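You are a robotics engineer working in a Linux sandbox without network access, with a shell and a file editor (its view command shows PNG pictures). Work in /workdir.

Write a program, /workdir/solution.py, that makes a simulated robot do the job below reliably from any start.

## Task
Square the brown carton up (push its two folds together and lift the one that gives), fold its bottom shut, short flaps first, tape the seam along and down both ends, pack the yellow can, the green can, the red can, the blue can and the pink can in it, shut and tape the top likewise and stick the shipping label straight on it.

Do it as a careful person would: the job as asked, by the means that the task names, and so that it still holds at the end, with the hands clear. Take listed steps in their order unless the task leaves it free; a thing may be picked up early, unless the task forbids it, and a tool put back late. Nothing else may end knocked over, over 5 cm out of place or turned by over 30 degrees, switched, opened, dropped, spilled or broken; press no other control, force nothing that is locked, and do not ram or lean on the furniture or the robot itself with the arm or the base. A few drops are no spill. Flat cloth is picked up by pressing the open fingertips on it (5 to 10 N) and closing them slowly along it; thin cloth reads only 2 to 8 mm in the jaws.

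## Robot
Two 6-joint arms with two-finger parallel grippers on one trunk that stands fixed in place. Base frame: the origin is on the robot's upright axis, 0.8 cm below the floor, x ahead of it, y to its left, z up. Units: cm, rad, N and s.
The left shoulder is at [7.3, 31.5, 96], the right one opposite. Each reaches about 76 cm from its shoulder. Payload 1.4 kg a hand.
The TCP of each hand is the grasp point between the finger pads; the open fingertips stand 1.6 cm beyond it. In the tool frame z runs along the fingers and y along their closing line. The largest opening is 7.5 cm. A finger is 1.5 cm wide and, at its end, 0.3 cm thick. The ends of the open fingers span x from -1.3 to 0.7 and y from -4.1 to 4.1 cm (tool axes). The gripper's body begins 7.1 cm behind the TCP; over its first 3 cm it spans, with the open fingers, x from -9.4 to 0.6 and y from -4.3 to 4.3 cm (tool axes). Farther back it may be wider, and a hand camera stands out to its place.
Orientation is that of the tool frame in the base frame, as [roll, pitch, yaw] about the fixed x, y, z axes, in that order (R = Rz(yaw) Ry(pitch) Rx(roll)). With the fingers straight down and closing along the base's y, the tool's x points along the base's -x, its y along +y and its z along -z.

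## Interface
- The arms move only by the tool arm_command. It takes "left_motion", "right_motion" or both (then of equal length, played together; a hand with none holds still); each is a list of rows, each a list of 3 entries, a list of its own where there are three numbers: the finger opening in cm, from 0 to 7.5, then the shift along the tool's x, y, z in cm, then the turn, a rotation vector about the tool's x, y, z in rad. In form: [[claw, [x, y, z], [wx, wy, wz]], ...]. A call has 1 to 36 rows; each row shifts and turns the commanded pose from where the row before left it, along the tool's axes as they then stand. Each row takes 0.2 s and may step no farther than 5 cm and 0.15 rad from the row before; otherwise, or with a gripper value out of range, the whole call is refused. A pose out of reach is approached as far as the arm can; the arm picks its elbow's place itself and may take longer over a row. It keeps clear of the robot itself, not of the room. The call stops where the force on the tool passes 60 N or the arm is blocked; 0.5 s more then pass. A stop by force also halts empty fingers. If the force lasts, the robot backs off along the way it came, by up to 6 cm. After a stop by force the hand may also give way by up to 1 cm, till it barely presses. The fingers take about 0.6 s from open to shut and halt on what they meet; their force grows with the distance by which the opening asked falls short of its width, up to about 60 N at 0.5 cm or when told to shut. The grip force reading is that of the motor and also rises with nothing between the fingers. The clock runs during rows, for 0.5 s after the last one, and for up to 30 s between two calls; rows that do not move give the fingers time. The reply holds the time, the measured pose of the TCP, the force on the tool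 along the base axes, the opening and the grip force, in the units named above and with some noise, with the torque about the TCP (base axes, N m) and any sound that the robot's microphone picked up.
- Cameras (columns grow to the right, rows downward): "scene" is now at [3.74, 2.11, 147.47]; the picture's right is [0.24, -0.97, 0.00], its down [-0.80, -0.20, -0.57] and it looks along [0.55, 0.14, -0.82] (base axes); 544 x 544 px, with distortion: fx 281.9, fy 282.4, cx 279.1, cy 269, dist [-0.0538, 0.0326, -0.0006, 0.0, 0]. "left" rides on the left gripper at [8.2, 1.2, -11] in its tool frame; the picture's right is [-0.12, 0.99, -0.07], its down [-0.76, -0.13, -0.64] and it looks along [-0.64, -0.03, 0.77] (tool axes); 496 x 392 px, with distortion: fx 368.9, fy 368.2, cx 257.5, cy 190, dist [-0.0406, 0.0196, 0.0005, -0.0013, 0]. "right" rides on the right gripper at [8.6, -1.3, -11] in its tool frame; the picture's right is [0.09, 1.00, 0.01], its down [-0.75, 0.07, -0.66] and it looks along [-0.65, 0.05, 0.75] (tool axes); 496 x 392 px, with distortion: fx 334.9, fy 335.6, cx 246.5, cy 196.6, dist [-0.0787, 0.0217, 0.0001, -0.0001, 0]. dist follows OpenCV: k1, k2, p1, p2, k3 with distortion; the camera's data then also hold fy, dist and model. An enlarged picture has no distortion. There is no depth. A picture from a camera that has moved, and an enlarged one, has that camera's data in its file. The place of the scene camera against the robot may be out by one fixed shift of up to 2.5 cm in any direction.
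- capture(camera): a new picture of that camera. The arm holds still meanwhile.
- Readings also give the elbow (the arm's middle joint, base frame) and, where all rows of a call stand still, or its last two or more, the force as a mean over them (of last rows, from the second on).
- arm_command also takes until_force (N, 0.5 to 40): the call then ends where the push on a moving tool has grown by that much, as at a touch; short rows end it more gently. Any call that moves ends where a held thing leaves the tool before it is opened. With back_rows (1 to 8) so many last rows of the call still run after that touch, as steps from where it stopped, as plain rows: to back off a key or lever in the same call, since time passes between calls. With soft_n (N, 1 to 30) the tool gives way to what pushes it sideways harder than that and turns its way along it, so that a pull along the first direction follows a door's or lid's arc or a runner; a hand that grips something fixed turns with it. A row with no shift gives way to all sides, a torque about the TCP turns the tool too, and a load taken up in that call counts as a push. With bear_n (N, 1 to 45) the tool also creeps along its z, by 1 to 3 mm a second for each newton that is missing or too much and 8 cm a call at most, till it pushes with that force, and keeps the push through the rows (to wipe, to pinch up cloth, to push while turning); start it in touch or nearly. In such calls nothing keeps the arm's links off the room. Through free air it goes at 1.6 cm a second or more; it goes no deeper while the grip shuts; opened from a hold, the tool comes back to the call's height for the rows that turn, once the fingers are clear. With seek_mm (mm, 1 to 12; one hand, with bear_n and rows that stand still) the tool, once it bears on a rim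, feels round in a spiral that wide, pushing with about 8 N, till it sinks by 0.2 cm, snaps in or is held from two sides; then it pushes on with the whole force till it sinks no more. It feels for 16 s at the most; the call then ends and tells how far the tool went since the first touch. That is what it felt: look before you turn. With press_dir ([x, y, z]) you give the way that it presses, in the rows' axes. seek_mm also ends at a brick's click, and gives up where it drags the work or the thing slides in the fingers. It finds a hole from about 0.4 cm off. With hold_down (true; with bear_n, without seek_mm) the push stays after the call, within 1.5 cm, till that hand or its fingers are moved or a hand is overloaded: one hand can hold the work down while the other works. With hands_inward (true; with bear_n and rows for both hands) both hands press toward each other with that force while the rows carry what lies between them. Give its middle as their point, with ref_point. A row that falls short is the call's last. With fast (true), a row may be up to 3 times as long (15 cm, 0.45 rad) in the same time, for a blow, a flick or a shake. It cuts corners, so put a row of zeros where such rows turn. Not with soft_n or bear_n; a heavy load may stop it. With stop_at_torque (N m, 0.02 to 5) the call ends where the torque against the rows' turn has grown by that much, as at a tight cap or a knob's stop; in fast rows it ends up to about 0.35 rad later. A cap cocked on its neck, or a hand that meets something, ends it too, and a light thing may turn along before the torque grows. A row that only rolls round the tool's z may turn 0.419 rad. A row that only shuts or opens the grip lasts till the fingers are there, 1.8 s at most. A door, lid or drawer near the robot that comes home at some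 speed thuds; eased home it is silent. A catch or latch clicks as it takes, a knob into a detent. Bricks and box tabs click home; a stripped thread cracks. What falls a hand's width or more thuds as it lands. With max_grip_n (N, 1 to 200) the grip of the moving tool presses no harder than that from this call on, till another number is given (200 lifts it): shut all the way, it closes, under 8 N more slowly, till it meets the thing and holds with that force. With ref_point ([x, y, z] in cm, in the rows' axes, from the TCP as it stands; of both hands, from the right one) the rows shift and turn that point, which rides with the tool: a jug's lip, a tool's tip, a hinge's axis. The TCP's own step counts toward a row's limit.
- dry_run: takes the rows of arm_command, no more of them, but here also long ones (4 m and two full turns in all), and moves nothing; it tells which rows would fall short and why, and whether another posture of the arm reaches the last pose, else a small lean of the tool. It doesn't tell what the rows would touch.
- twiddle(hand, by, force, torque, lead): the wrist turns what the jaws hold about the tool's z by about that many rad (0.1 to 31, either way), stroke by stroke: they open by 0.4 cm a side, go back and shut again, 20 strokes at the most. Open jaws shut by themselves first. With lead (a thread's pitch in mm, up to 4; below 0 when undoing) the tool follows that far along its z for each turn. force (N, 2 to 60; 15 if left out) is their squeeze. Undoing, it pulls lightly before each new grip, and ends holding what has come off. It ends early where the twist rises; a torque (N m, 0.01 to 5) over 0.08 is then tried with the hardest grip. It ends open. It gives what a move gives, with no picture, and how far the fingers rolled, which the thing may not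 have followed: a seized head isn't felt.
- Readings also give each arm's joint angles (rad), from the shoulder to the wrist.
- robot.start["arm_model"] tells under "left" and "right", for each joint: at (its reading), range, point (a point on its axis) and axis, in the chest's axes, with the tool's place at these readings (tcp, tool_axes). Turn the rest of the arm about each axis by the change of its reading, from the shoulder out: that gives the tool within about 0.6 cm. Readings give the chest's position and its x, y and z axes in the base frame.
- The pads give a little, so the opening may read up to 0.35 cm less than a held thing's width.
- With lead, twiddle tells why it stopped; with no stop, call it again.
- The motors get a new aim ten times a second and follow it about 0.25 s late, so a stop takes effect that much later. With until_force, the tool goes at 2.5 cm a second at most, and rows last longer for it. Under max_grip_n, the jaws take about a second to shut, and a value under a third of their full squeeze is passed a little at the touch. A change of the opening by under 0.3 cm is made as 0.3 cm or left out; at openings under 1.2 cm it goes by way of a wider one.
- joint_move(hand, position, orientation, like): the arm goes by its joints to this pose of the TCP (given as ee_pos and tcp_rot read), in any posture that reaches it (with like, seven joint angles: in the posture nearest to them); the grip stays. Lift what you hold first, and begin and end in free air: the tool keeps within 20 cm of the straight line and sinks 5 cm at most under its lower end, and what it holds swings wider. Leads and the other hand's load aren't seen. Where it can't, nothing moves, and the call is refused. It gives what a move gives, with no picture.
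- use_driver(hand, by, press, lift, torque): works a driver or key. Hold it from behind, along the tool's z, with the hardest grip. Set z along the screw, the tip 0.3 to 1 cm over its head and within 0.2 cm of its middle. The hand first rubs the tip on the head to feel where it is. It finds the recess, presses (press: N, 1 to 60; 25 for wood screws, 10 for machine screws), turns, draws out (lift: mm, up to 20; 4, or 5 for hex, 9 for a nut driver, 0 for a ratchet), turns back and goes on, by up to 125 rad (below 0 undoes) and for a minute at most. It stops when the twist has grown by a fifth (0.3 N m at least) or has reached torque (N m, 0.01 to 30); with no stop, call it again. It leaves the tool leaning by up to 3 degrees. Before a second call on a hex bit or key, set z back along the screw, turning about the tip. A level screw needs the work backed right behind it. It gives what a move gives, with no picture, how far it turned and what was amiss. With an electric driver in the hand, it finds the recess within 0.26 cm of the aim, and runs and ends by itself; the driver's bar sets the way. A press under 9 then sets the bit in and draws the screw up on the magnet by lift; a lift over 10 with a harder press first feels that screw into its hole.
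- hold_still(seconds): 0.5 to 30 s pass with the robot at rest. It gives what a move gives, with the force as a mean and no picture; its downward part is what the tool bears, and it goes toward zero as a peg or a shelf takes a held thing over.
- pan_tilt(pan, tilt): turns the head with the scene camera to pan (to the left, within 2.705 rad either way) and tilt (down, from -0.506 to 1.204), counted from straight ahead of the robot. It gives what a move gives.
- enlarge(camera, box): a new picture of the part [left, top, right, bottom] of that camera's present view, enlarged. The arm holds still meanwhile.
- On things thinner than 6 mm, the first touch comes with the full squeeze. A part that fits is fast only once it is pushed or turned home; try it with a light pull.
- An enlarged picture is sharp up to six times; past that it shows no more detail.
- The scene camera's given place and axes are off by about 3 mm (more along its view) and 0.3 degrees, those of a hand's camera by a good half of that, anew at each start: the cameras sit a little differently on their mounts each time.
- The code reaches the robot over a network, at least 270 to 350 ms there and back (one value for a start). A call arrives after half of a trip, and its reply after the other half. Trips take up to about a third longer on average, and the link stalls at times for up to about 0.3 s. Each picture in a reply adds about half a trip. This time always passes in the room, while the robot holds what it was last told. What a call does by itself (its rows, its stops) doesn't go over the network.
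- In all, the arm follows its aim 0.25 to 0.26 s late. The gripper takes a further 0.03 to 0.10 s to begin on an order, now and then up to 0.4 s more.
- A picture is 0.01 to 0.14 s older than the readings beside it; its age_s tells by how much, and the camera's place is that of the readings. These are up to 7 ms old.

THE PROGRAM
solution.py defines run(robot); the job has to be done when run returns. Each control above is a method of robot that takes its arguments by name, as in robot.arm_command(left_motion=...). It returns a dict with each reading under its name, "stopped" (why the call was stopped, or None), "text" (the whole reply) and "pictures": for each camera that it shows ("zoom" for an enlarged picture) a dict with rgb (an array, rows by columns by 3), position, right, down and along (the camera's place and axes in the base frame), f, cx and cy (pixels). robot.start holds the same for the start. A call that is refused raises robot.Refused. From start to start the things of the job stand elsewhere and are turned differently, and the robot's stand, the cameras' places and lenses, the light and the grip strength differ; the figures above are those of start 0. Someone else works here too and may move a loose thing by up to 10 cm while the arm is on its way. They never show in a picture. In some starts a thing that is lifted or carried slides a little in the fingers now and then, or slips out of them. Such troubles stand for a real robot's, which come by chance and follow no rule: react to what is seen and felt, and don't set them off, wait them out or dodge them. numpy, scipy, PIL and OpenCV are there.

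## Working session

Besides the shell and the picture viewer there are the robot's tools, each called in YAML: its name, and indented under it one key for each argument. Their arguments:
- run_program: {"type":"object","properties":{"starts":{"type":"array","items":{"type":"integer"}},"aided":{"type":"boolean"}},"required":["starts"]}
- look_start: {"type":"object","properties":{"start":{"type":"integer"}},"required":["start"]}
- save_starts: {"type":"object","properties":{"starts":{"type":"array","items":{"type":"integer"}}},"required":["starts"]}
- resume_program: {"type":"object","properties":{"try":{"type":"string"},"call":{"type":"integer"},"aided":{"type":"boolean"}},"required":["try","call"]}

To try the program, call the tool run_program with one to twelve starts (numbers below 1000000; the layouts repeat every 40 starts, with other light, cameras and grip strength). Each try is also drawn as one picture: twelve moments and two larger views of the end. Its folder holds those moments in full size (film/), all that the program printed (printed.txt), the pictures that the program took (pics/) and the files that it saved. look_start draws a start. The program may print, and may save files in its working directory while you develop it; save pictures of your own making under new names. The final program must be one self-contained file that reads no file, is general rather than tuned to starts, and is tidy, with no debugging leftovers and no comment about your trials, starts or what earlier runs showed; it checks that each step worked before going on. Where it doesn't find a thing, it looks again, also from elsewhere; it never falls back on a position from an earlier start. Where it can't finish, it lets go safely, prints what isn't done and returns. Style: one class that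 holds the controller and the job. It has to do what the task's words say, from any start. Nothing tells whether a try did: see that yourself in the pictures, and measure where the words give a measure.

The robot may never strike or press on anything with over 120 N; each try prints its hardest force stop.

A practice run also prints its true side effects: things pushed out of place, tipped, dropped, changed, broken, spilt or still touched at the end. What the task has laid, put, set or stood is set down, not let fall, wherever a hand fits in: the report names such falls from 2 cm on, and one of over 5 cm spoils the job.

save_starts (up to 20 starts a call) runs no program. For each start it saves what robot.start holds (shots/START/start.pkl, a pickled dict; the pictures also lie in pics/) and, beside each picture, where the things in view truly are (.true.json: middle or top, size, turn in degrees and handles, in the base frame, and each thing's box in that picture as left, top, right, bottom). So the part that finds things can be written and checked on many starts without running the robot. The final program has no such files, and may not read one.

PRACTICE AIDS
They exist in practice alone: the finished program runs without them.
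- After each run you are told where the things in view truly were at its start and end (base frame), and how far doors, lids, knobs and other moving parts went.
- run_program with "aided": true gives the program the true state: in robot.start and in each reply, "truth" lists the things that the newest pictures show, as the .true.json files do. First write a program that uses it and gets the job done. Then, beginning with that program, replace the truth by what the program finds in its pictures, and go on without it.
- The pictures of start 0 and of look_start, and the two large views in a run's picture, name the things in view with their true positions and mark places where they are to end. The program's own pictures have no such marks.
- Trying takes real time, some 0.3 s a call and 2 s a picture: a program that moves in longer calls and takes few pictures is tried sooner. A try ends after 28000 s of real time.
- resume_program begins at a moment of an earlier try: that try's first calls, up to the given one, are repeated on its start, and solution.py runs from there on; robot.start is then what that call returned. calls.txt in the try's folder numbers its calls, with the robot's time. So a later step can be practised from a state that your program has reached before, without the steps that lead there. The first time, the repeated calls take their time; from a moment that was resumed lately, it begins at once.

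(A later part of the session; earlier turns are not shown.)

View /tmp/m.jpg

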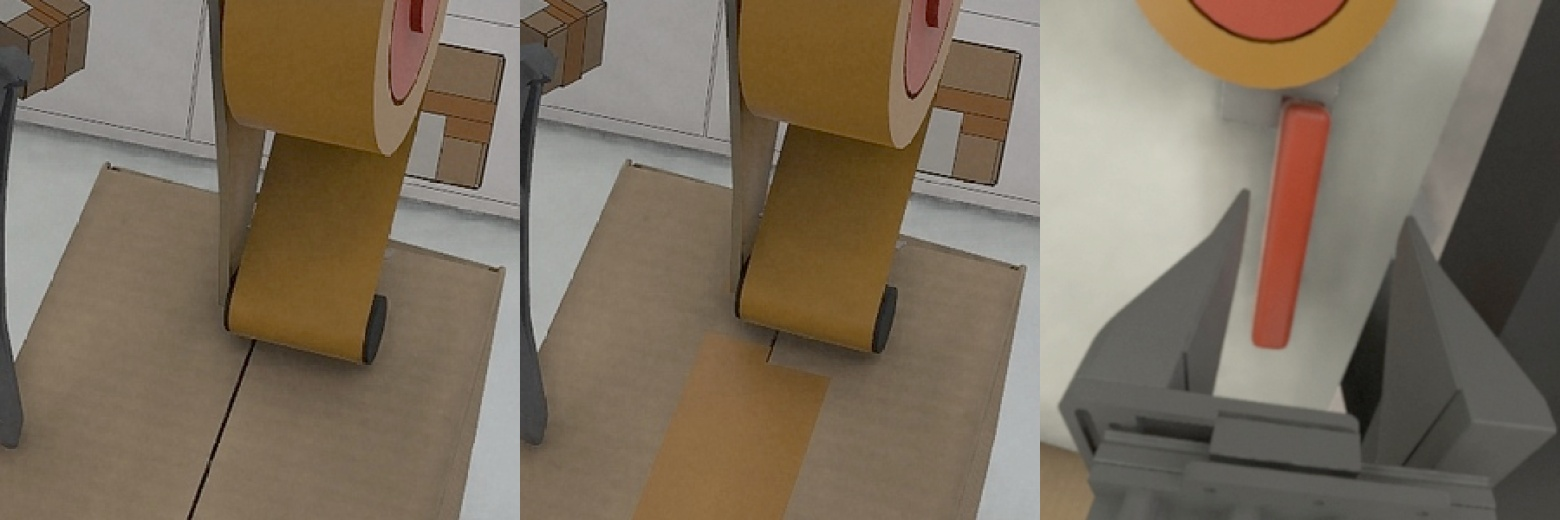

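```bash
cd /workdir && wc -l src/*.py && cat src/60_tape.py
```

```text
   193 src/00_head.py
   249 src/10_motion.py
   173 src/20_calib.py
   229 src/30_eyes.py
   132 src/40_cans.py
   169 src/50_square.py
   253 src/55_fold.py
   141 src/60_tape.py
    77 src/70_label.py
   120 src/90_run.py
    31 src/constants.py
    57 src/dev.py
    78 src/helpers.py
     4 src/init.py
    97 src/shapes.py
  2003 total

    # ------------------------------------------------------------------ taping

    @staticmethod
    def gun_grasp(way):
        """The aim (gun frame) at the handle: 1 is the grasp for taping, -1 has the hand the other way round."""
        return GUN_GRIP + (way - 1) * 0.7 * X, frame(vec(0.4 - 0.11 * way, 0, -1), way * X), 5.5, NIL

    def take_gun(self):
        """Takes it for taping; if it points the wrong way for that, it is laid aside first."""
        def cost(pose):
            balls = pose[0] + GUN_BALLS[:, :3] @ pose[1].T, GUN_BALLS[:, 3]
            room = min(*self.gaps(balls, 'table', *GUN_PARTS).values(), *[self.inside_table(p) - 2 for p in balls[0]])
            return (norm(pose[0] - self.gun[0]) + pose[0][1] + 30 * max(3 - room, 0)
                    + 300 * max(0.25 - self.margin('right', placed(pose, self.gun_grasp(1))), 0))

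        if self.margin('right', placed(self.gun, self.gun_grasp(1))) < -0.15:
            self.grip_gun(-1)
            self.gun_home = self.gun_home or self.gun
            self.put_gun_down(min(((vec(x, y, self.gun[0][2]), turn(2, rad(yaw))) for x in range(28, 50, 3)
                                   for y in range(-46, -29, 3) for yaw in (-80, -95)), key=cost))
        self.grip_gun(1)

    def crowding(self, aim):
        """By how much the right hand comes too close to the trunk."""
        return np.clip(2.3 - self.gaps(self.balls_at('right', changed(aim, opening=5.5)))[0], 0, 3.2)

    def grip_gun(self, way):
        p, axes, opening, _ = grasp = self.gun_grasp(way)
        for _ in range(4):
            before = self.gun
            aim = p, turn(0, self.crowding(placed(before, grasp)) / 8 * before[1][1, 0]) @ axes, opening, NIL
            self.travel('right', changed(aim, 9 * Z), self.gun)
            self.see_gun('right')
            if apart(self.gun, before) < 2 and self.aim['right'][2] == opening:
                self.move(self.gun, 2, right=[changed(aim, 5 * Z), aim])
                self.grip(0, 'right')
                if 1.5 < self.opening('right') < 3.2:
                    self.hold_gun_at(p, axes)
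                    for part in GUN_PARTS:
                        del self.obstacles[part]
                    self.nudge('right', 12 * Z)
                    return
                self.grip(opening, 'right')
                self.nudge('right', 9 * Z)
        raise RuntimeError('the tape gun could not be gripped')

    def hold_gun_at(self, p, axes):
        """Notes the tool's pose in the gun's frame."""
        self.held['right'] = {'name': 'tape gun', 'grasp': (p, axes, 0, NIL), 'tip': (GUN_ROLLER - p) @ axes, 'weight': 4.5,
                              'middle': (vec(2, -0.5, 0) - p) @ axes,
                              'balls': np.c_[(GUN_BALLS[:, :3] - p) @ axes, GUN_BALLS[:, 3]]}

    def see_gun_in_hand(self):
        """Notes how far the gun has pivoted between the fingers, which takes its roller off the seam."""
        def shape(x, eye):
            return gun_shape(placed(self.pose('right'), (*undone((p, turn(1, x[3]) @ axes)), 0, NIL)))[:4]

        (p, axes, _, _), roller = self.held['right']['grasp'], self.tip('right')
        self.held['right'] = None
        numbers, share = self.match(self.picture(at=roller, half=14), shape, [np.r_[roller, a] for a in (0, -0.15, 0.15)],
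                                    0, np.diag([0, 0, 0, 0.1]))
        self.log('pivot', deg(numbers[3]), share)  #DEV
        self.hold_gun_at(p, turn(1, numbers[3]) @ axes)

    def put_gun_down(self, pose):
        grasp = self.held['right']['grasp']
        self.gun = pose = pose[0] + self.crowding(placed(pose, grasp)) * X, pose[1]
        self.travel('right', changed(grasp, 11 * Z), pose)
        self.move(pose, right=changed(grasp, 1.5 * Z))
        self.move(pose, 0.5, right=changed(grasp, 0.3 * Z))
        self.held['right'] = None
        self.move(pose, right=grasp, dwell=2)
        self.grip(5, 'right')
        self.nudge('right', 9 * Z)
        self.see_gun('right')

    def roller_at(self, x, z, lean, along=0, up=0):
        """The aim (carton frame) with the roller over the seam and the handle leaning toward the robot."""
        axes = turn(1, -rad(lean)) @ np.c_[-Z, X, -Y]
        aim = placed((vec(x, 0, z) - axes @ GUN_ROLLER, axes), self.held['right']['grasp'])
        return changed(aim, force=vec(along, 0, up))

    def roll(self, *waypoints, step=0.5, dwell=0):
        """Moves the gun while the left hand leans against its push; gives the roller's x and z, and the replies."""
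        hold, along = self.aim['left'], self.carton[1][:, 0]
        aims = [placed(self.carton, self.roller_at(*waypoint)) for waypoint in waypoints]
        text = self.move(step=step, dwell=dwell, right=aims,
                         left=[changed(hold, force=hold[3] * Z - along * (aim[3] @ along)) for aim in aims])
        x, y, z = (self.tip('right') - self.carton[0]) @ self.carton[1]
        self.log('roll', vec(*waypoints[-1]), 'at', vec(x, y, z), 'F', (self.push('right') @ self.carton[1]).round(), 'lean', round(deg(np.arcsin((self.pose('right')[1] @ self.held['right']['grasp'][1].T)[2, 1]))), 'rips', text.count('rip,') + text.count('rip\n') + text.endswith('rip'))  #DEV
        return x, z, text

    @staticmethod
    def across_seam(height, opening, force=0):
        """The left hand's aim with one fingertip on each long flap, at the near end."""
        return touch(vec(-6.5, 0, height + 0.2), frame(0.3 * X - Z, -X), opening, -force * Z)

    def hold_flaps_shut(self):
        self.approach(left=lambda: self.across_seam(8.5, 7.5))
        self.move(self.carton, 1, dwell=3, left=[self.across_seam(*waypoint) for waypoint in (
            (7, 7.5), (3.6, 7.5), (2, 6.3, 4), (1, 5.7, 8), (0, 5.5, 24), (0, 3, 24))])
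        self.expect('the long flaps do not go down', 'left')

    def tape_seam(self):
        """With the flaps held shut: up the far end, along the seam and down the near end, feeling for both edges."""
        def beside_seam(height, force=0):
            return touch(vec(-2, 6.3, height + 0.2), self.long_fork('left', 90)[1], 0, -force * Z)

        self.flaps[:] = 90
        self.see_carton()
        self.travel('right', self.roller_at(14.5, 3, 12), self.carton)
        self.see_gun_in_hand()
        self.move(self.carton, right=[self.roller_at(14, -6, 8), self.roller_at(12.4, -6, 8)])
        wall = self.roll((11.5, -6, 8, -6), dwell=2)[0]
        x = wall = self.roll((wall, -5, 8, -5, 1), (wall, -1.5, 14, -4.5, 1), step=0.4)[0]
        for height in np.arange(-1.1, 4, 0.35):
            x, top, _ = self.roll((wall, height, 14, -4.5 if x > wall - 0.3 else -2.5, 0.7), step=0.2)
            if x < wall - 1:
                break
        top = self.roll((wall - 1.2, top + 0.1, 14))[1]
        self.roll((wall - 1.2, top - 0.1, 14, 0, -5.5))
        top = self.roll((wall - 5.5, top, 3, -1, -6))[1]
        self.move(left=[changed(self.aim['left']), changed(self.aim['left'], self.carton[1] @ vec(-2, 2, 2.5))])
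        self.move(self.carton, left=[changed(beside_seam(3), vec(-4, 1, 0)), beside_seam(3), beside_seam(0), beside_seam(0, 20)])
        self.snap('hold2', self.carton[0], 16)  #DEV
        top = self.roll((0, top, 20, -1, -6), (-7, top, 38, -1, -6), (-9.5, top, 43, -1, -4.5), step=0.6)[1]
        for place in np.arange(-10.2, -16, -0.5):
            x, z, _ = self.roll((place, top, 45, -0.5, np.interp(place, (-11.7, -10.7), (-2.7, -4))), step=0.25)
            if z < top - 0.7:
                break
        x = self.roll((x, top - 1.5, 50, 0, -1), (x, top - 1.7, 54, 4, -1), step=0.4)[0]
        self.cut_tape(*self.roll((x, top - 6.2, 54, 4.5, -1.5), step=0.4))
        self.move(self.carton, left=[beside_seam(0), beside_seam(7)])

    def cut_tape(self, x, z, text):
        text += self.roll((x, z, 40, 5), (x - 0.5, z - 0.3, 28, 5), dwell=1)[2]
        text += self.roll((x - 3, z, 30), (x - 3.5, 7, 30), step=1.5)[2]
        self.snap('cut', self.carton[0], 16)  #DEV
        if 'snap' not in text:
            raise RuntimeError('the tape was not cut')
```

```bash
cd /workdir && cat src/90_run.py src/init.py src/dev.py x/full.py x/fakestubs.py
```

```text
    # ------------------------------------------------------------------ the job

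    def on_bench(self, x, y, yaw):
        """A pose of the standing carton, near the place of work."""
        return vec(self.bench[0] + x, self.bench[1] + y, self.carton[0][2]), turn(2, rad(yaw))

    def let_go(self):
        """Eases off, puts back what the hands carry, and takes them out of the way."""
        with suppress(RuntimeError):
            self.move(**{hand: (*self.pose(hand), self.aim[hand][2], NIL) for hand in HANDS})
        hands = sorted(HANDS, key=lambda hand: -self.tip(hand)[2])
        for hand in hands:
            with suppress(RuntimeError):
                self.grip(0 if self.held[hand] else np.clip(self.opening(hand) + 1.5, 3, 7.5), hand)
                self.nudge(hand, np.clip(self.table + 29 - self.tip(hand)[2], 0, 12) * Z)
            self.take_over(hand, self.aim[hand][2], True)
        for hand in hands:
            name = self.held[hand]['name'] if self.held[hand] else ''
            if name == 'tape gun':
                self.put_gun_down(self.gun)
            elif name.endswith('can'):
                self.travel(hand, changed(self.held[hand]['from'], 11 * Z, 0))
                self.set_can_down(hand, name.split()[0], self.held[hand]['from'], 7.5)
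                self.nudge(hand, 7 * Z)
            self.park(hand)

    def attempt(self, step, *arguments, tries=3):
        """Runs a step; where it fails, lets go, looks at everything again and begins the step anew."""
        for left in range(tries)[::-1]:
            try:
                self.save(step.__name__ + ' ' + ' '.join(a for a in arguments if isinstance(a, str)))  #DEV
                return step(*arguments)
            except RuntimeError as trouble:
                self.log('TROUBLE', trouble)  #DEV
                if not left:
                    raise
                print(f'Trying again: {trouble}.')
            self.let_go()
            self.see_flaps()
            for colour in SLOTS:
                if colour not in self.packed and colour not in self.obstacles:
                    self.see_can(colour, 'scene')

    def lay_carton_open(self):
        if self.shear < 5:
            self.make_room()
        self.save('room')  #DEV
        self.open_carton()

    def square_up(self):
        self.attempt(self.lay_carton_open, tries=5)
        self.attempt(self.stand_carton_up)
        self.attempt(self.true_carton_up)

    def fold_bottom_long_flaps(self):
        self.turn_carton(self.on_bench(-0.5, -1, -16))
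        self.fold_first_bottom_long_flap()
        self.fold_last_long_flap()

    def shut_bottom(self):
        self.attempt(self.fold_bottom_short_flaps)
        self.attempt(self.fold_bottom_long_flaps)

    def tape(self):
        self.take_gun()
        self.hold_flaps_shut()
        self.tape_seam()
        self.put_gun_down(self.gun)

    def pack_cans(self):
        self.attempt(self.turn_carton, self.on_bench(-3, 9, -18))
        self.park('right')
        for colour in SLOTS:
            self.attempt(self.pack_can, colour, tries=4)

    def shut_top(self):
        if self.flaps[2] < CREASED:
            self.slide_carton(self.on_bench(-2, 5, 3))
            self.splay_long_flaps()
            self.save('splayed')  #DEV
            self.fold_top_short_flaps()
            self.save('shorts')  #DEV
            self.fold_first_top_long_flap()
            self.save('long')  #DEV
        self.slide_carton(self.on_bench(0.5, 0, -16))
        self.fold_last_long_flap()

    def put_gun_back(self):
        if self.gun_home is not None:
            self.grip_gun(-1)
            self.put_gun_down(self.gun_home)

    def steps(self):
        def attempts(step):
            return lambda: self.attempt(step)

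        return {'measuring the arms': self.calibrate, 'finding the things': self.survey,
                'squaring the carton up': self.square_up, 'folding its bottom shut': self.shut_bottom,
                'taping the bottom': attempts(self.tape), 'turning the carton over': attempts(self.turn_carton_over),
                'packing the cans': self.pack_cans, 'folding the top shut': attempts(self.shut_top),
                'taping the top': attempts(self.tape), 'putting the tape gun back': attempts(self.put_gun_back),
                'sticking the label on': lambda: self.attempt(self.stick_label, tries=1)}

    def work(self):
        steps = self.steps()
        try:
            for name in list(steps):
                steps[name]()
                del steps[name]
            print('The carton is packed, taped and labelled.')
        except (RuntimeError, self.robot.Refused) as trouble:
            print(f'Stopped: {trouble}. Not done: {", ".join(steps)}.')
            self.log('FAILED |', trouble)  #DEV
            with suppress(RuntimeError, self.robot.Refused):
                self.let_go()


def run(robot):
    CartonPacker(robot).work()
        self.overview = self.white = self.table_outline = self.bench = self.gun_home = None
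        self.table, self.cans, self.can_radius, self.packed = 0, {}, 2.65, []
        self.carton, self.gun, self.label = ((height * Z, turn(2, -np.pi / 2)) for height in (0, 2.9, FEEDER[2]))
        self.stance, self.shear, self.flaps = 'lying', 2, np.zeros(4)

import pickle, base64, json, traceback, time
np.set_printoptions(precision=2,suppress=True,linewidth=170)
class Dev(CartonPacker):
    def __init__(s,robot,state=None):
        s.n=0; super().__init__(robot); s.__dict__.update(state or {})
        if state and 'overview' in state: s.overview['rgb']=cv2.imdecode(s.overview['rgb'],1)
    def log(s,*a):
        with open('log.txt','a') as f: print(f'[{s.n}]',*[round(float(v),2) if isinstance(v,float) else v for v in a],file=f)
    def dump(s,name,v): pickle.dump(v,open(name+'.pkl','wb'))
    def save(s,tag=''):
        s.dump(f'state_{s.n}',{k:v for k,v in s.__dict__.items() if k not in('robot','reading','misses','last_match')}|({'overview':s.overview|{'rgb':cv2.imencode('.jpg',s.overview['rgb'],[1,97])[1]}} if hasattr(s,'overview') else {})|{'reading':{k:v for k,v in s.reading.items() if k!='pictures'}}); s.log('CHECKPOINT',tag,'t',s.reading['t'])
    def call(s,name,**kw):
        s.n+=1; r=super().call(name,**kw)
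        if getattr(s,'leant',0)>8: s.log('LEANT',s.leant)
        s.leant=0
        if r.get('stopped'): s.log('STOP',r['stopped'])
        for l in r['text'].split('\n'):
            if l and not l.startswith(('t:','left_','right_','chest','head','left joints','right joints','stopped','taken','stops so far')) and 'times; it has' not in l and set(l[7:].split(', '))!={'rip'}: s.log('TEXT',l)
        if r.get('truth') and r.get('pictures'): json.dump(r['truth'],open(f'truth_{s.n:03d}.json','w'))
        return r
    def play(s,paths):
        n=getattr(s,'trace',0); L=len(next(iter(paths.values())))
        if not n or not any(a[3].any() for p in paths.values() for a in p): return super().play(paths)
        text=''
        for i in range(0,L,n):
            text+=super().play({h:p[i:i+n] for h,p in paths.items()}); s.show('tr',list(paths)); s.snap('tr',s.carton[0],20)
        return text
    def lead(s,h,aim):
        m=inverse(s.arm[h],*s.within_reach(h,aim)[:2])
        if m[1]<0 and getattr(s,'warned',0)!=s.n: s.warned=s.n; s.log('UNREACHABLE',h,aim[0],*m)
        return super().lead(h,aim)
    def picture(s,camera='scene',at=None,half=None):
        c=super().picture(camera,at,half); k=camera[0] if at is None else 'z'
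        cv2.imwrite(f'p{s.n:03d}{k}.jpg',c['rgb'][...,::-1],[1,97]); s.dump(f'p{s.n:03d}{k}',{a:b for a,b in c.items() if a!='rgb'}|{'q':{h:s.joints(h) for h in HANDS},'w':{h:s.opening(h) for h in HANDS},'state':{k:v for k,v in s.__dict__.items() if k not in('robot','reading','overview','misses','last_match')}})
        return c
    def show(s,tag='',hands=HANDS):
        s.log(tag,*[v for h in hands for v in ('|',h[0],s.tip(h).round(1),'lag',s.lag(h).round(1),'F',s.push(h).round(0),'w',s.opening(h))])
    def seen(s,name,x,share):
        T=s.truth(); t=T.get({'carton':'brown carton','tape gun':'red tape gun','label on its feeder':'shipping label','label':'shipping label'}.get(name,name)); e=''
        if t and name!='carton': e='off %s'%np.r_[x[:2]-t['centre'][:2],x[2]-(t['foot_top_z'][1] if 'can' in name else t['centre'][2]),x[4]-t['size'][0]/2 if 'can' in name else (deg(x[3])-t['yaw']+45)%90-45].round(1)
        elif t: e='T '+' '.join(''.join(w[:1] for w in k.split()[2:4])+'%.0f'%v['now'] for k,v in sorted(T.items()) if abs(v.get('now',0))>0.9 and k[-9:] not in ('back wall','ight wall') and (s.stance!='upright' or 'bottom' not in k))+(' tilt %d'%t['tilt'] if t['tilt']%90 else '')
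        s.log('see',name,np.r_[x[:3].round(1),round(deg(x[3])),x[4:].round(0 if name=='carton' else 2)],round(share,2),e)
    def truth(s): return {t['name']:t for t in s.reading.get('truth',[])}
    def tell(s,tag=''):
        T=s.truth(); b=T.get('brown carton'); i=T.get('brown carton inside')
        if T: s.log(tag,'TRUE',' '.join(''.join(w[:2] for w in k.split()[2:4])+'=%.0f'%t['now'] for k,t in sorted(T.items()) if abs(t.get('now',0))>0.9 and k[-9:] not in ('back wall','ight wall')),b and (b['centre'],b['yaw'],b['tilt']),i and i['top'])
    def snap(s,tag='',at=None,half=22):
        c=s.picture('scene',at,half); s.tell(tag); return c

def guarded(job):
    def run(robot):
        s=Dev(robot,STATE)
        try: job(s)
        except Exception: s.log('FAILED',' | '.join(l.strip() for l in traceback.format_exc().split('\n')[3:] if l.strip(' ~^') and 'File' not in l)[-700:])
        s.save('end')
    return run
def job(s):
    if 'FAKE' in globals(): s.calibrate=lambda:(s.park(*HANDS),setattr(s,'overview',s.picture()))
    s.work()
if 'FAKE' in globals(): exec(open('/workdir/x/fakestubs.py').read())

def _locate(s,name,look,shape,guess,steps,camera,turns=0):
    x=guess.copy(); s.picture()
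    if camera is None:
        T=s.truth()
        if name=='carton':
            t=T['brown carton inside']; A=turn(2,rad(t['yaw'])); x[:4]=*(vec(*t['top'])+A@vec(0,4.93,-8.3)),rad(t['yaw'])
        elif name.endswith('can'): t=T[name]; x[:]=*t['centre'][:2],t['foot_top_z'][1]-.1,0,t['size'][0]/2-.1
        else: t=T['red tape gun' if 'gun' in name else 'shipping label']; x[:4]=*t['centre'],rad(t['yaw']+90*('label' in name))
    return x
Dev.locate=_locate
Dev.inside_table=lambda s,p:min(p[0]-26-(6.5 if __import__('os').environ.get('BX') else 0),62-p[1])
Dev.find_table_outline=lambda s:None
Dev.label_at=lambda s,p:None if s.held['right'] else p
Dev.expect=lambda *a,**k:None
```

```bash
cd /workdir && cat src/10_motion.py
```

```text
    # ------------------------------------------------------------------ readings

    def call(self, name, **arguments):
        reply = getattr(self.robot, name)(**arguments)
        self.reading.update(reply)
        return reply

    def opening(self, hand):
        return self.reading[hand + '_opening']

    def read_pose(self, hand):
        return (vec(*self.reading[hand + '_ee_pos']),
                Rotation.from_euler('xyz', self.reading[hand + '_tcp_rot']).as_matrix())

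    def joint_error(self, hand, q):
        """What the joints' readings lack: zero errors, sag and play."""
        neck, axes = links(ARMS[hand], q)[3]
        lever = jacobian(ARMS[hand], q, neck + axes @ vec(1, 0, 6))[2]
        return self.joint_offset[hand] - JOINT_SAG * lever - JOINT_PLAY * self.last_way[hand]

    def joints(self, hand):
        q = inverse(ARMS[hand], *self.read_pose(hand))[0]
        return q + self.joint_error(hand, q)

    def pose(self, hand):
        return forward(self.arm[hand], self.joints(hand))

    def tip(self, hand, pose=None):
        """The point that works: between the fingertips, or on the thing held."""
        p, axes = (pose or self.pose(hand))[:2]
        return p + axes @ (self.held[hand]['tip'] if self.held[hand] else FINGERTIP)

    def lag(self, hand):
        """Where the working point is, seen from where it is meant to be."""
        return self.tip(hand) - self.tip(hand, self.aim[hand])

    def push(self, hand):
        """The force that the working point exerts, from the give of the soft joints."""
        q, trust = self.joints(hand), 1 / vec(0.4, 1.2, 0.8, 0.1, 0.1, 0.1)
        torque = JOINT_STIFFNESS * (self.posture[hand] - q)
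        lever = jacobian(self.arm[hand], q, self.tip(hand)) * trust
        return self.aim[hand][3] + np.linalg.lstsq(lever.T, torque * trust, rcond=None)[0]

    # ------------------------------------------------------------------ motion

    def take_over(self, hand, opening, reset=False):
        """Goes on from where the hand is. The robot does so after a stop; else it has to be reset."""
        self.commanded[hand] = self.read_pose(hand)
        if reset:
            with suppress(self.robot.Refused):
                self.call('joint_move', hand=hand, position=self.reading[hand + '_ee_pos'],
                          orientation=self.reading[hand + '_tcp_rot'])
        self.posture[hand] = self.joints(hand)
        self.aim[hand] = (*self.pose(hand), float(np.clip(opening, 0, 7.5)), NIL)

    def within_reach(self, hand, aim):
        """The aim, leant a little about its working point if the arm would hardly reach it otherwise."""
        def leant(spin):
            return tip + rotation(spin) @ (aim[0] - tip), rotation(spin) @ aim[1], *aim[2:]

        tip, lean = self.tip(hand, aim), NIL
        for _ in range(6):
            margin = self.margin(hand, leant(lean))
            if margin > 0.09:
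                break
            slope = vec(*[self.margin(hand, leant(lean + 0.01 * axis)) - margin for axis in EYE]) / 0.01
            lean = lean + slope * (0.1 - margin) / (slope @ slope + 1e-6)
            lean = lean / max(norm(lean) / 0.4, 1)
        self.leant = max(getattr(self, 'leant', 0), deg(norm(lean)))  #DEV
        return leant(lean)

    def lead(self, hand, aim):
        """The pose to command so that the soft joints reach the aim against friction, load and force."""
        p, axes, _, force = self.within_reach(hand, aim)
        q = np.clip(inverse(self.arm[hand], p, axes)[0], JOINT_LOW, JOINT_HIGH)
        friction = vec(4.5, 0.39 * norm((p - axes @ WRIST_TO_TCP - ARMS[hand][1])[:2]), 10, 8, 7, 7) / 1000
        self.last_way[hand] = np.clip(self.last_way[hand] + 2 * (q - self.posture[hand]) / friction, -1, 1)
        self.posture[hand], self.aim[hand] = q, aim
        torque = force @ jacobian(self.arm[hand], q, self.tip(hand, aim))
        if self.held[hand]:
            torque += self.held[hand]['weight'] * jacobian(self.arm[hand], q, p + axes @ self.held[hand]['middle'])[2]
        q = q - self.joint_error(hand, q) + friction * self.last_way[hand] + torque / JOINT_STIFFNESS
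        q[2] = max(q[2], 0.3)
        return forward(ARMS[hand], np.clip(q, JOINT_LOW + 0.02, JOINT_HIGH - 0.02))

    def rows_for(self, aims):
        """Rows of arm_command that take the hands on to their next aims."""
        steps = {}
        for hand, aim in aims.items():
            p, axes = self.commanded[hand]
            self.commanded[hand] = new = self.lead(hand, aim)
            steps[hand] = (float(aim[2]), (new[0] - p) @ axes, rotvec_of(axes.T @ new[1]))
        n = 1 + int(max(max(norm(shift) / 4.9, norm(spin) / 0.148) for _, shift, spin in steps.values()))
        return [{hand: [opening, (shift @ rotation(spin * i / n) / n).tolist(), (spin / n).tolist()]
                 for hand, (opening, shift, spin) in steps.items()} for i in range(n)]

    def play(self, paths):
        """Runs lists of closely spaced aims, one list a hand, and gives the text of the replies."""
        aims = [dict(zip(paths, step)) for step in zip(*paths.values())]
        rows, done, text = [], 0, ''
        while rows or done < len(aims):
            while done < len(aims) and len(rows) < 36:
                rows += [(done, row) for row in self.rows_for(aims[done])]
                done += 1
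            batch, rows = rows[:36], rows[36:]
            reply = self.call('arm_command', **{h + '_motion': [row[h] for _, row in batch] for h in paths})
            text += reply['text']
            trouble = reply['stopped'] or ('out of reach' if 'out of reach' in reply['text'] else None)
            if trouble:
                loss = re.search(r'row (\d+) \((\w+) hand\): the held thing left', trouble)
                for hand in paths:
                    self.take_over(hand, batch[0][1][hand][0], not loss)
                if not loss:
                    raise RuntimeError(f'a move failed: {trouble}')
                if self.held[loss[2]]:
                    name, self.held[loss[2]] = self.held[loss[2]]['name'], None
                    raise RuntimeError(f'the {name} slipped out of the hand')
                rows, done = [], min(batch[min(int(loss[1]), len(batch)) - 1][0] + 1, len(aims) - 1)
        return text

    def move(self, pose=(NIL, EYE), step=1.5, spin=0.1, dwell=0, **ways):
        """Straight moves of left and right through an aim or a list of them, given in the frame of a pose.

        Step and spin are the most for a row; dwell is a number of rows at rest after the move.
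        """
        ways = {hand: [self.aim[hand]] + [placed(pose, aim) for aim in (way if isinstance(way, list) else [way])]
                for hand, way in ways.items()}
        paths = {hand: [] for hand in ways}
        for k in range(1, max(map(len, ways.values()))):
            legs = {hand: (way[min(k, len(way)) - 1], way[min(k, len(way) - 1)]) for hand, way in ways.items()}
            n = 1 + int(max(max(norm(b[0] - a[0]) / step, norm(rotvec_of(a[1].T @ b[1])) / spin,
                                norm(b[3] - a[3]) / 3) for a, b in legs.values()) - 1e-6)
            for hand, (a, b) in legs.items():
                paths[hand] += [(*between(a, b, t), b[2], a[3] + (b[3] - a[3]) * t) for t in np.arange(1, n + 1) / n]
        return self.play({hand: path + path[-1:] * dwell for hand, path in paths.items()})

    def move_both(self, pose, aim_of, waypoints, **options):
        """Both hands through aim_of(hand, *waypoint)."""
        self.move(pose, **{hand: [aim_of(hand, *w) for w in waypoints] for hand in HANDS}, **options)

    def expect(self, trouble, *hands, within=2.2):
        """Fails if something has kept a hand from its aim."""
        self.log('expect', trouble, *[self.lag(hand).round(1) for hand in hands])  #DEV
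        if any(norm(self.lag(hand)) > within for hand in hands):
            self.snap('trouble', self.carton[0])  #DEV
            raise RuntimeError(trouble)

    def catch_up(self):
        """Leads both hands on along the table by as much as they trail, till they are where they were meant to be."""
        goals = {hand: self.tip(hand, self.aim[hand]) for hand in HANDS}
        for _ in range(3):
            short = {hand: (goals[hand] - self.tip(hand)) * LEVEL for hand in HANDS}
            self.log('short', *[v.round(1) for v in short.values()])  #DEV
            if max(map(norm, short.values())) < 0.8:
                break
            self.move(step=0.7, **{hand: changed(aim, short[hand], force=aim[3]) for hand, aim in self.aim.items()})

    def nudge(self, hand, shift, step=1.5):
        self.move(step=step, **{hand: changed(self.aim[hand], shift)})

    def grip(self, opening, *hands):
        self.move(dwell=2, **{hand: changed(self.aim[hand], opening=opening) for hand in hands})

    def margin(self, hand, *aims):
        """How far the joints stay from their limits in all of the aims."""
        return min(inverse(self.arm[hand], *aim[:2])[1] for aim in aims)

    def balls_at(self, hand, *aims):
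        """Middles and radii of balls that cover the arm in all of the aims."""
        postures = np.array([inverse(self.arm[hand], *aim[:2])[0] for aim in aims])
        points, radii = arm_balls(self.arm[hand], postures, hand_balls(aims[0][2]))
        return points.reshape(-1, 3), np.tile(radii, len(aims))

    def gaps(self, balls, *ignored):
        """The gap between some balls and each obstacle."""
        return {name: (box_gap(balls[0], box) - balls[1]).min()
                for name, box in [*self.obstacles.items(), *enumerate(TRUNK)] if name not in ignored}

    def clearance(self, hand, postures, opening):
        """Least gap from the arm and its load to the other arm, the trunk and the obstacles.

        The wrist also has to stay ahead of the shoulder, or the arm would swing round.
        """
        def balls(h, w):
            return np.vstack([hand_balls(w)] + ([self.held[h]['balls']] if self.held[h] else []))

        other, postures = OTHER[hand], np.atleast_2d(postures)
        (shoulder, upper), _, _, (neck, _), _ = links(self.arm[hand], postures)
        points, radii = arm_balls(self.arm[hand], postures, balls(hand, opening))
        others, their_radii = arm_balls(self.arm[other], self.posture[other][None], balls(other, self.aim[other][2]))
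        gap = (norm(points[:, :, None] - others[0], axis=-1) - their_radii).min(-1) - 1
        for box in TRUNK + list(self.obstacles.values()):
            gap = np.minimum(gap, box_gap(points, box))
        return np.minimum((gap - radii).min(1), np.cross(neck - shoulder, upper[:, :, 1])[:, 2] - 6)

    def route(self, hand, start, goal, opening):
        """Postures that lead from start to goal round the obstacles."""
        def distance(a, b):
            return norm((a - b) * JOINT_LEVER, axis=-1)

        def free(a, b):
            q = np.linspace(a, b, int(distance(a, b) / 2) + 2)
            needed = np.minimum(ends[0] + 0.15 * distance(q, start), ends[1] + 0.15 * distance(q, goal)) - 0.2
            return (self.clearance(hand, q, opening) > np.minimum(2.5, needed)).all()

        ends = self.clearance(hand, [start, goal], opening)
        if free(start, goal):
            return [start, goal]
        random = np.random.default_rng(0)
        trees, found = ([[start]], [[goal]]), []
        for i in range(2000):
            q = start + (goal - start) * random.uniform(-0.1, 1.1)
            q = q + random.normal(size=6) * random.uniform(2, 12 + i / 40) / JOINT_LEVER
            q = np.clip(q, JOINT_LOW + vec(0.1, 0.1, 0.5, 0.1, 0.1, 0.1), JOINT_HIGH - 0.1)
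            if self.clearance(hand, q, opening)[0] < 2.5:
                continue
            grown = []
            for tree in trees:
                for path in tree[:1] + sorted(tree[1:], key=lambda branch: distance(branch[-1], q))[:1]:
                    if free(path[-1], q):
                        tree.append(path + [q])
                        grown.append(tree[-1])
                        break
            if len(grown) == 2:
                found.append(np.array(grown[0] + grown[1][-2::-1]))
            if found and i > 80:
                return min(found, key=lambda way: distance(way[1:], way[:-1]).sum())
        raise RuntimeError(f'the {hand} arm finds no free way')

    def travel(self, hand, aim, pose=(NIL, EYE)):
        """Goes through free air to an aim; the fingers change their opening half way."""
        goal, margin = inverse(self.arm[hand], *self.within_reach(hand, placed(pose, aim))[:2])
        if margin < 0:
            raise RuntimeError(f'the {hand} arm does not reach')
        before = self.aim[hand][2]
        way = self.route(hand, self.posture[hand], goal, max(aim[2], before))
        poses = []
        for a, b in zip(way, way[1:]):
            p, axes = forward(self.arm[hand], np.linspace(a, b, 21))
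            spins = rotvec_of(axes[:-1].transpose(0, 2, 1) @ axes[1:])
            n = 1 + int(20 * max(norm(np.diff(p, axis=0), axis=1).max() / 4.3, norm(spins, axis=1).max() / 0.13))
            poses += zip(*forward(self.arm[hand], np.linspace(a, b, n + 1)[1:]))
        self.play({hand: [(*pose, before if i < len(poses) // 2 else aim[2], NIL) for i, pose in enumerate(poses)]})

    def park(self, *hands):
        for hand in hands:
            if norm(self.posture[hand] - PARKED) > 0.1:
                self.travel(hand, (*forward(self.arm[hand], PARKED), 7.5, NIL))
```

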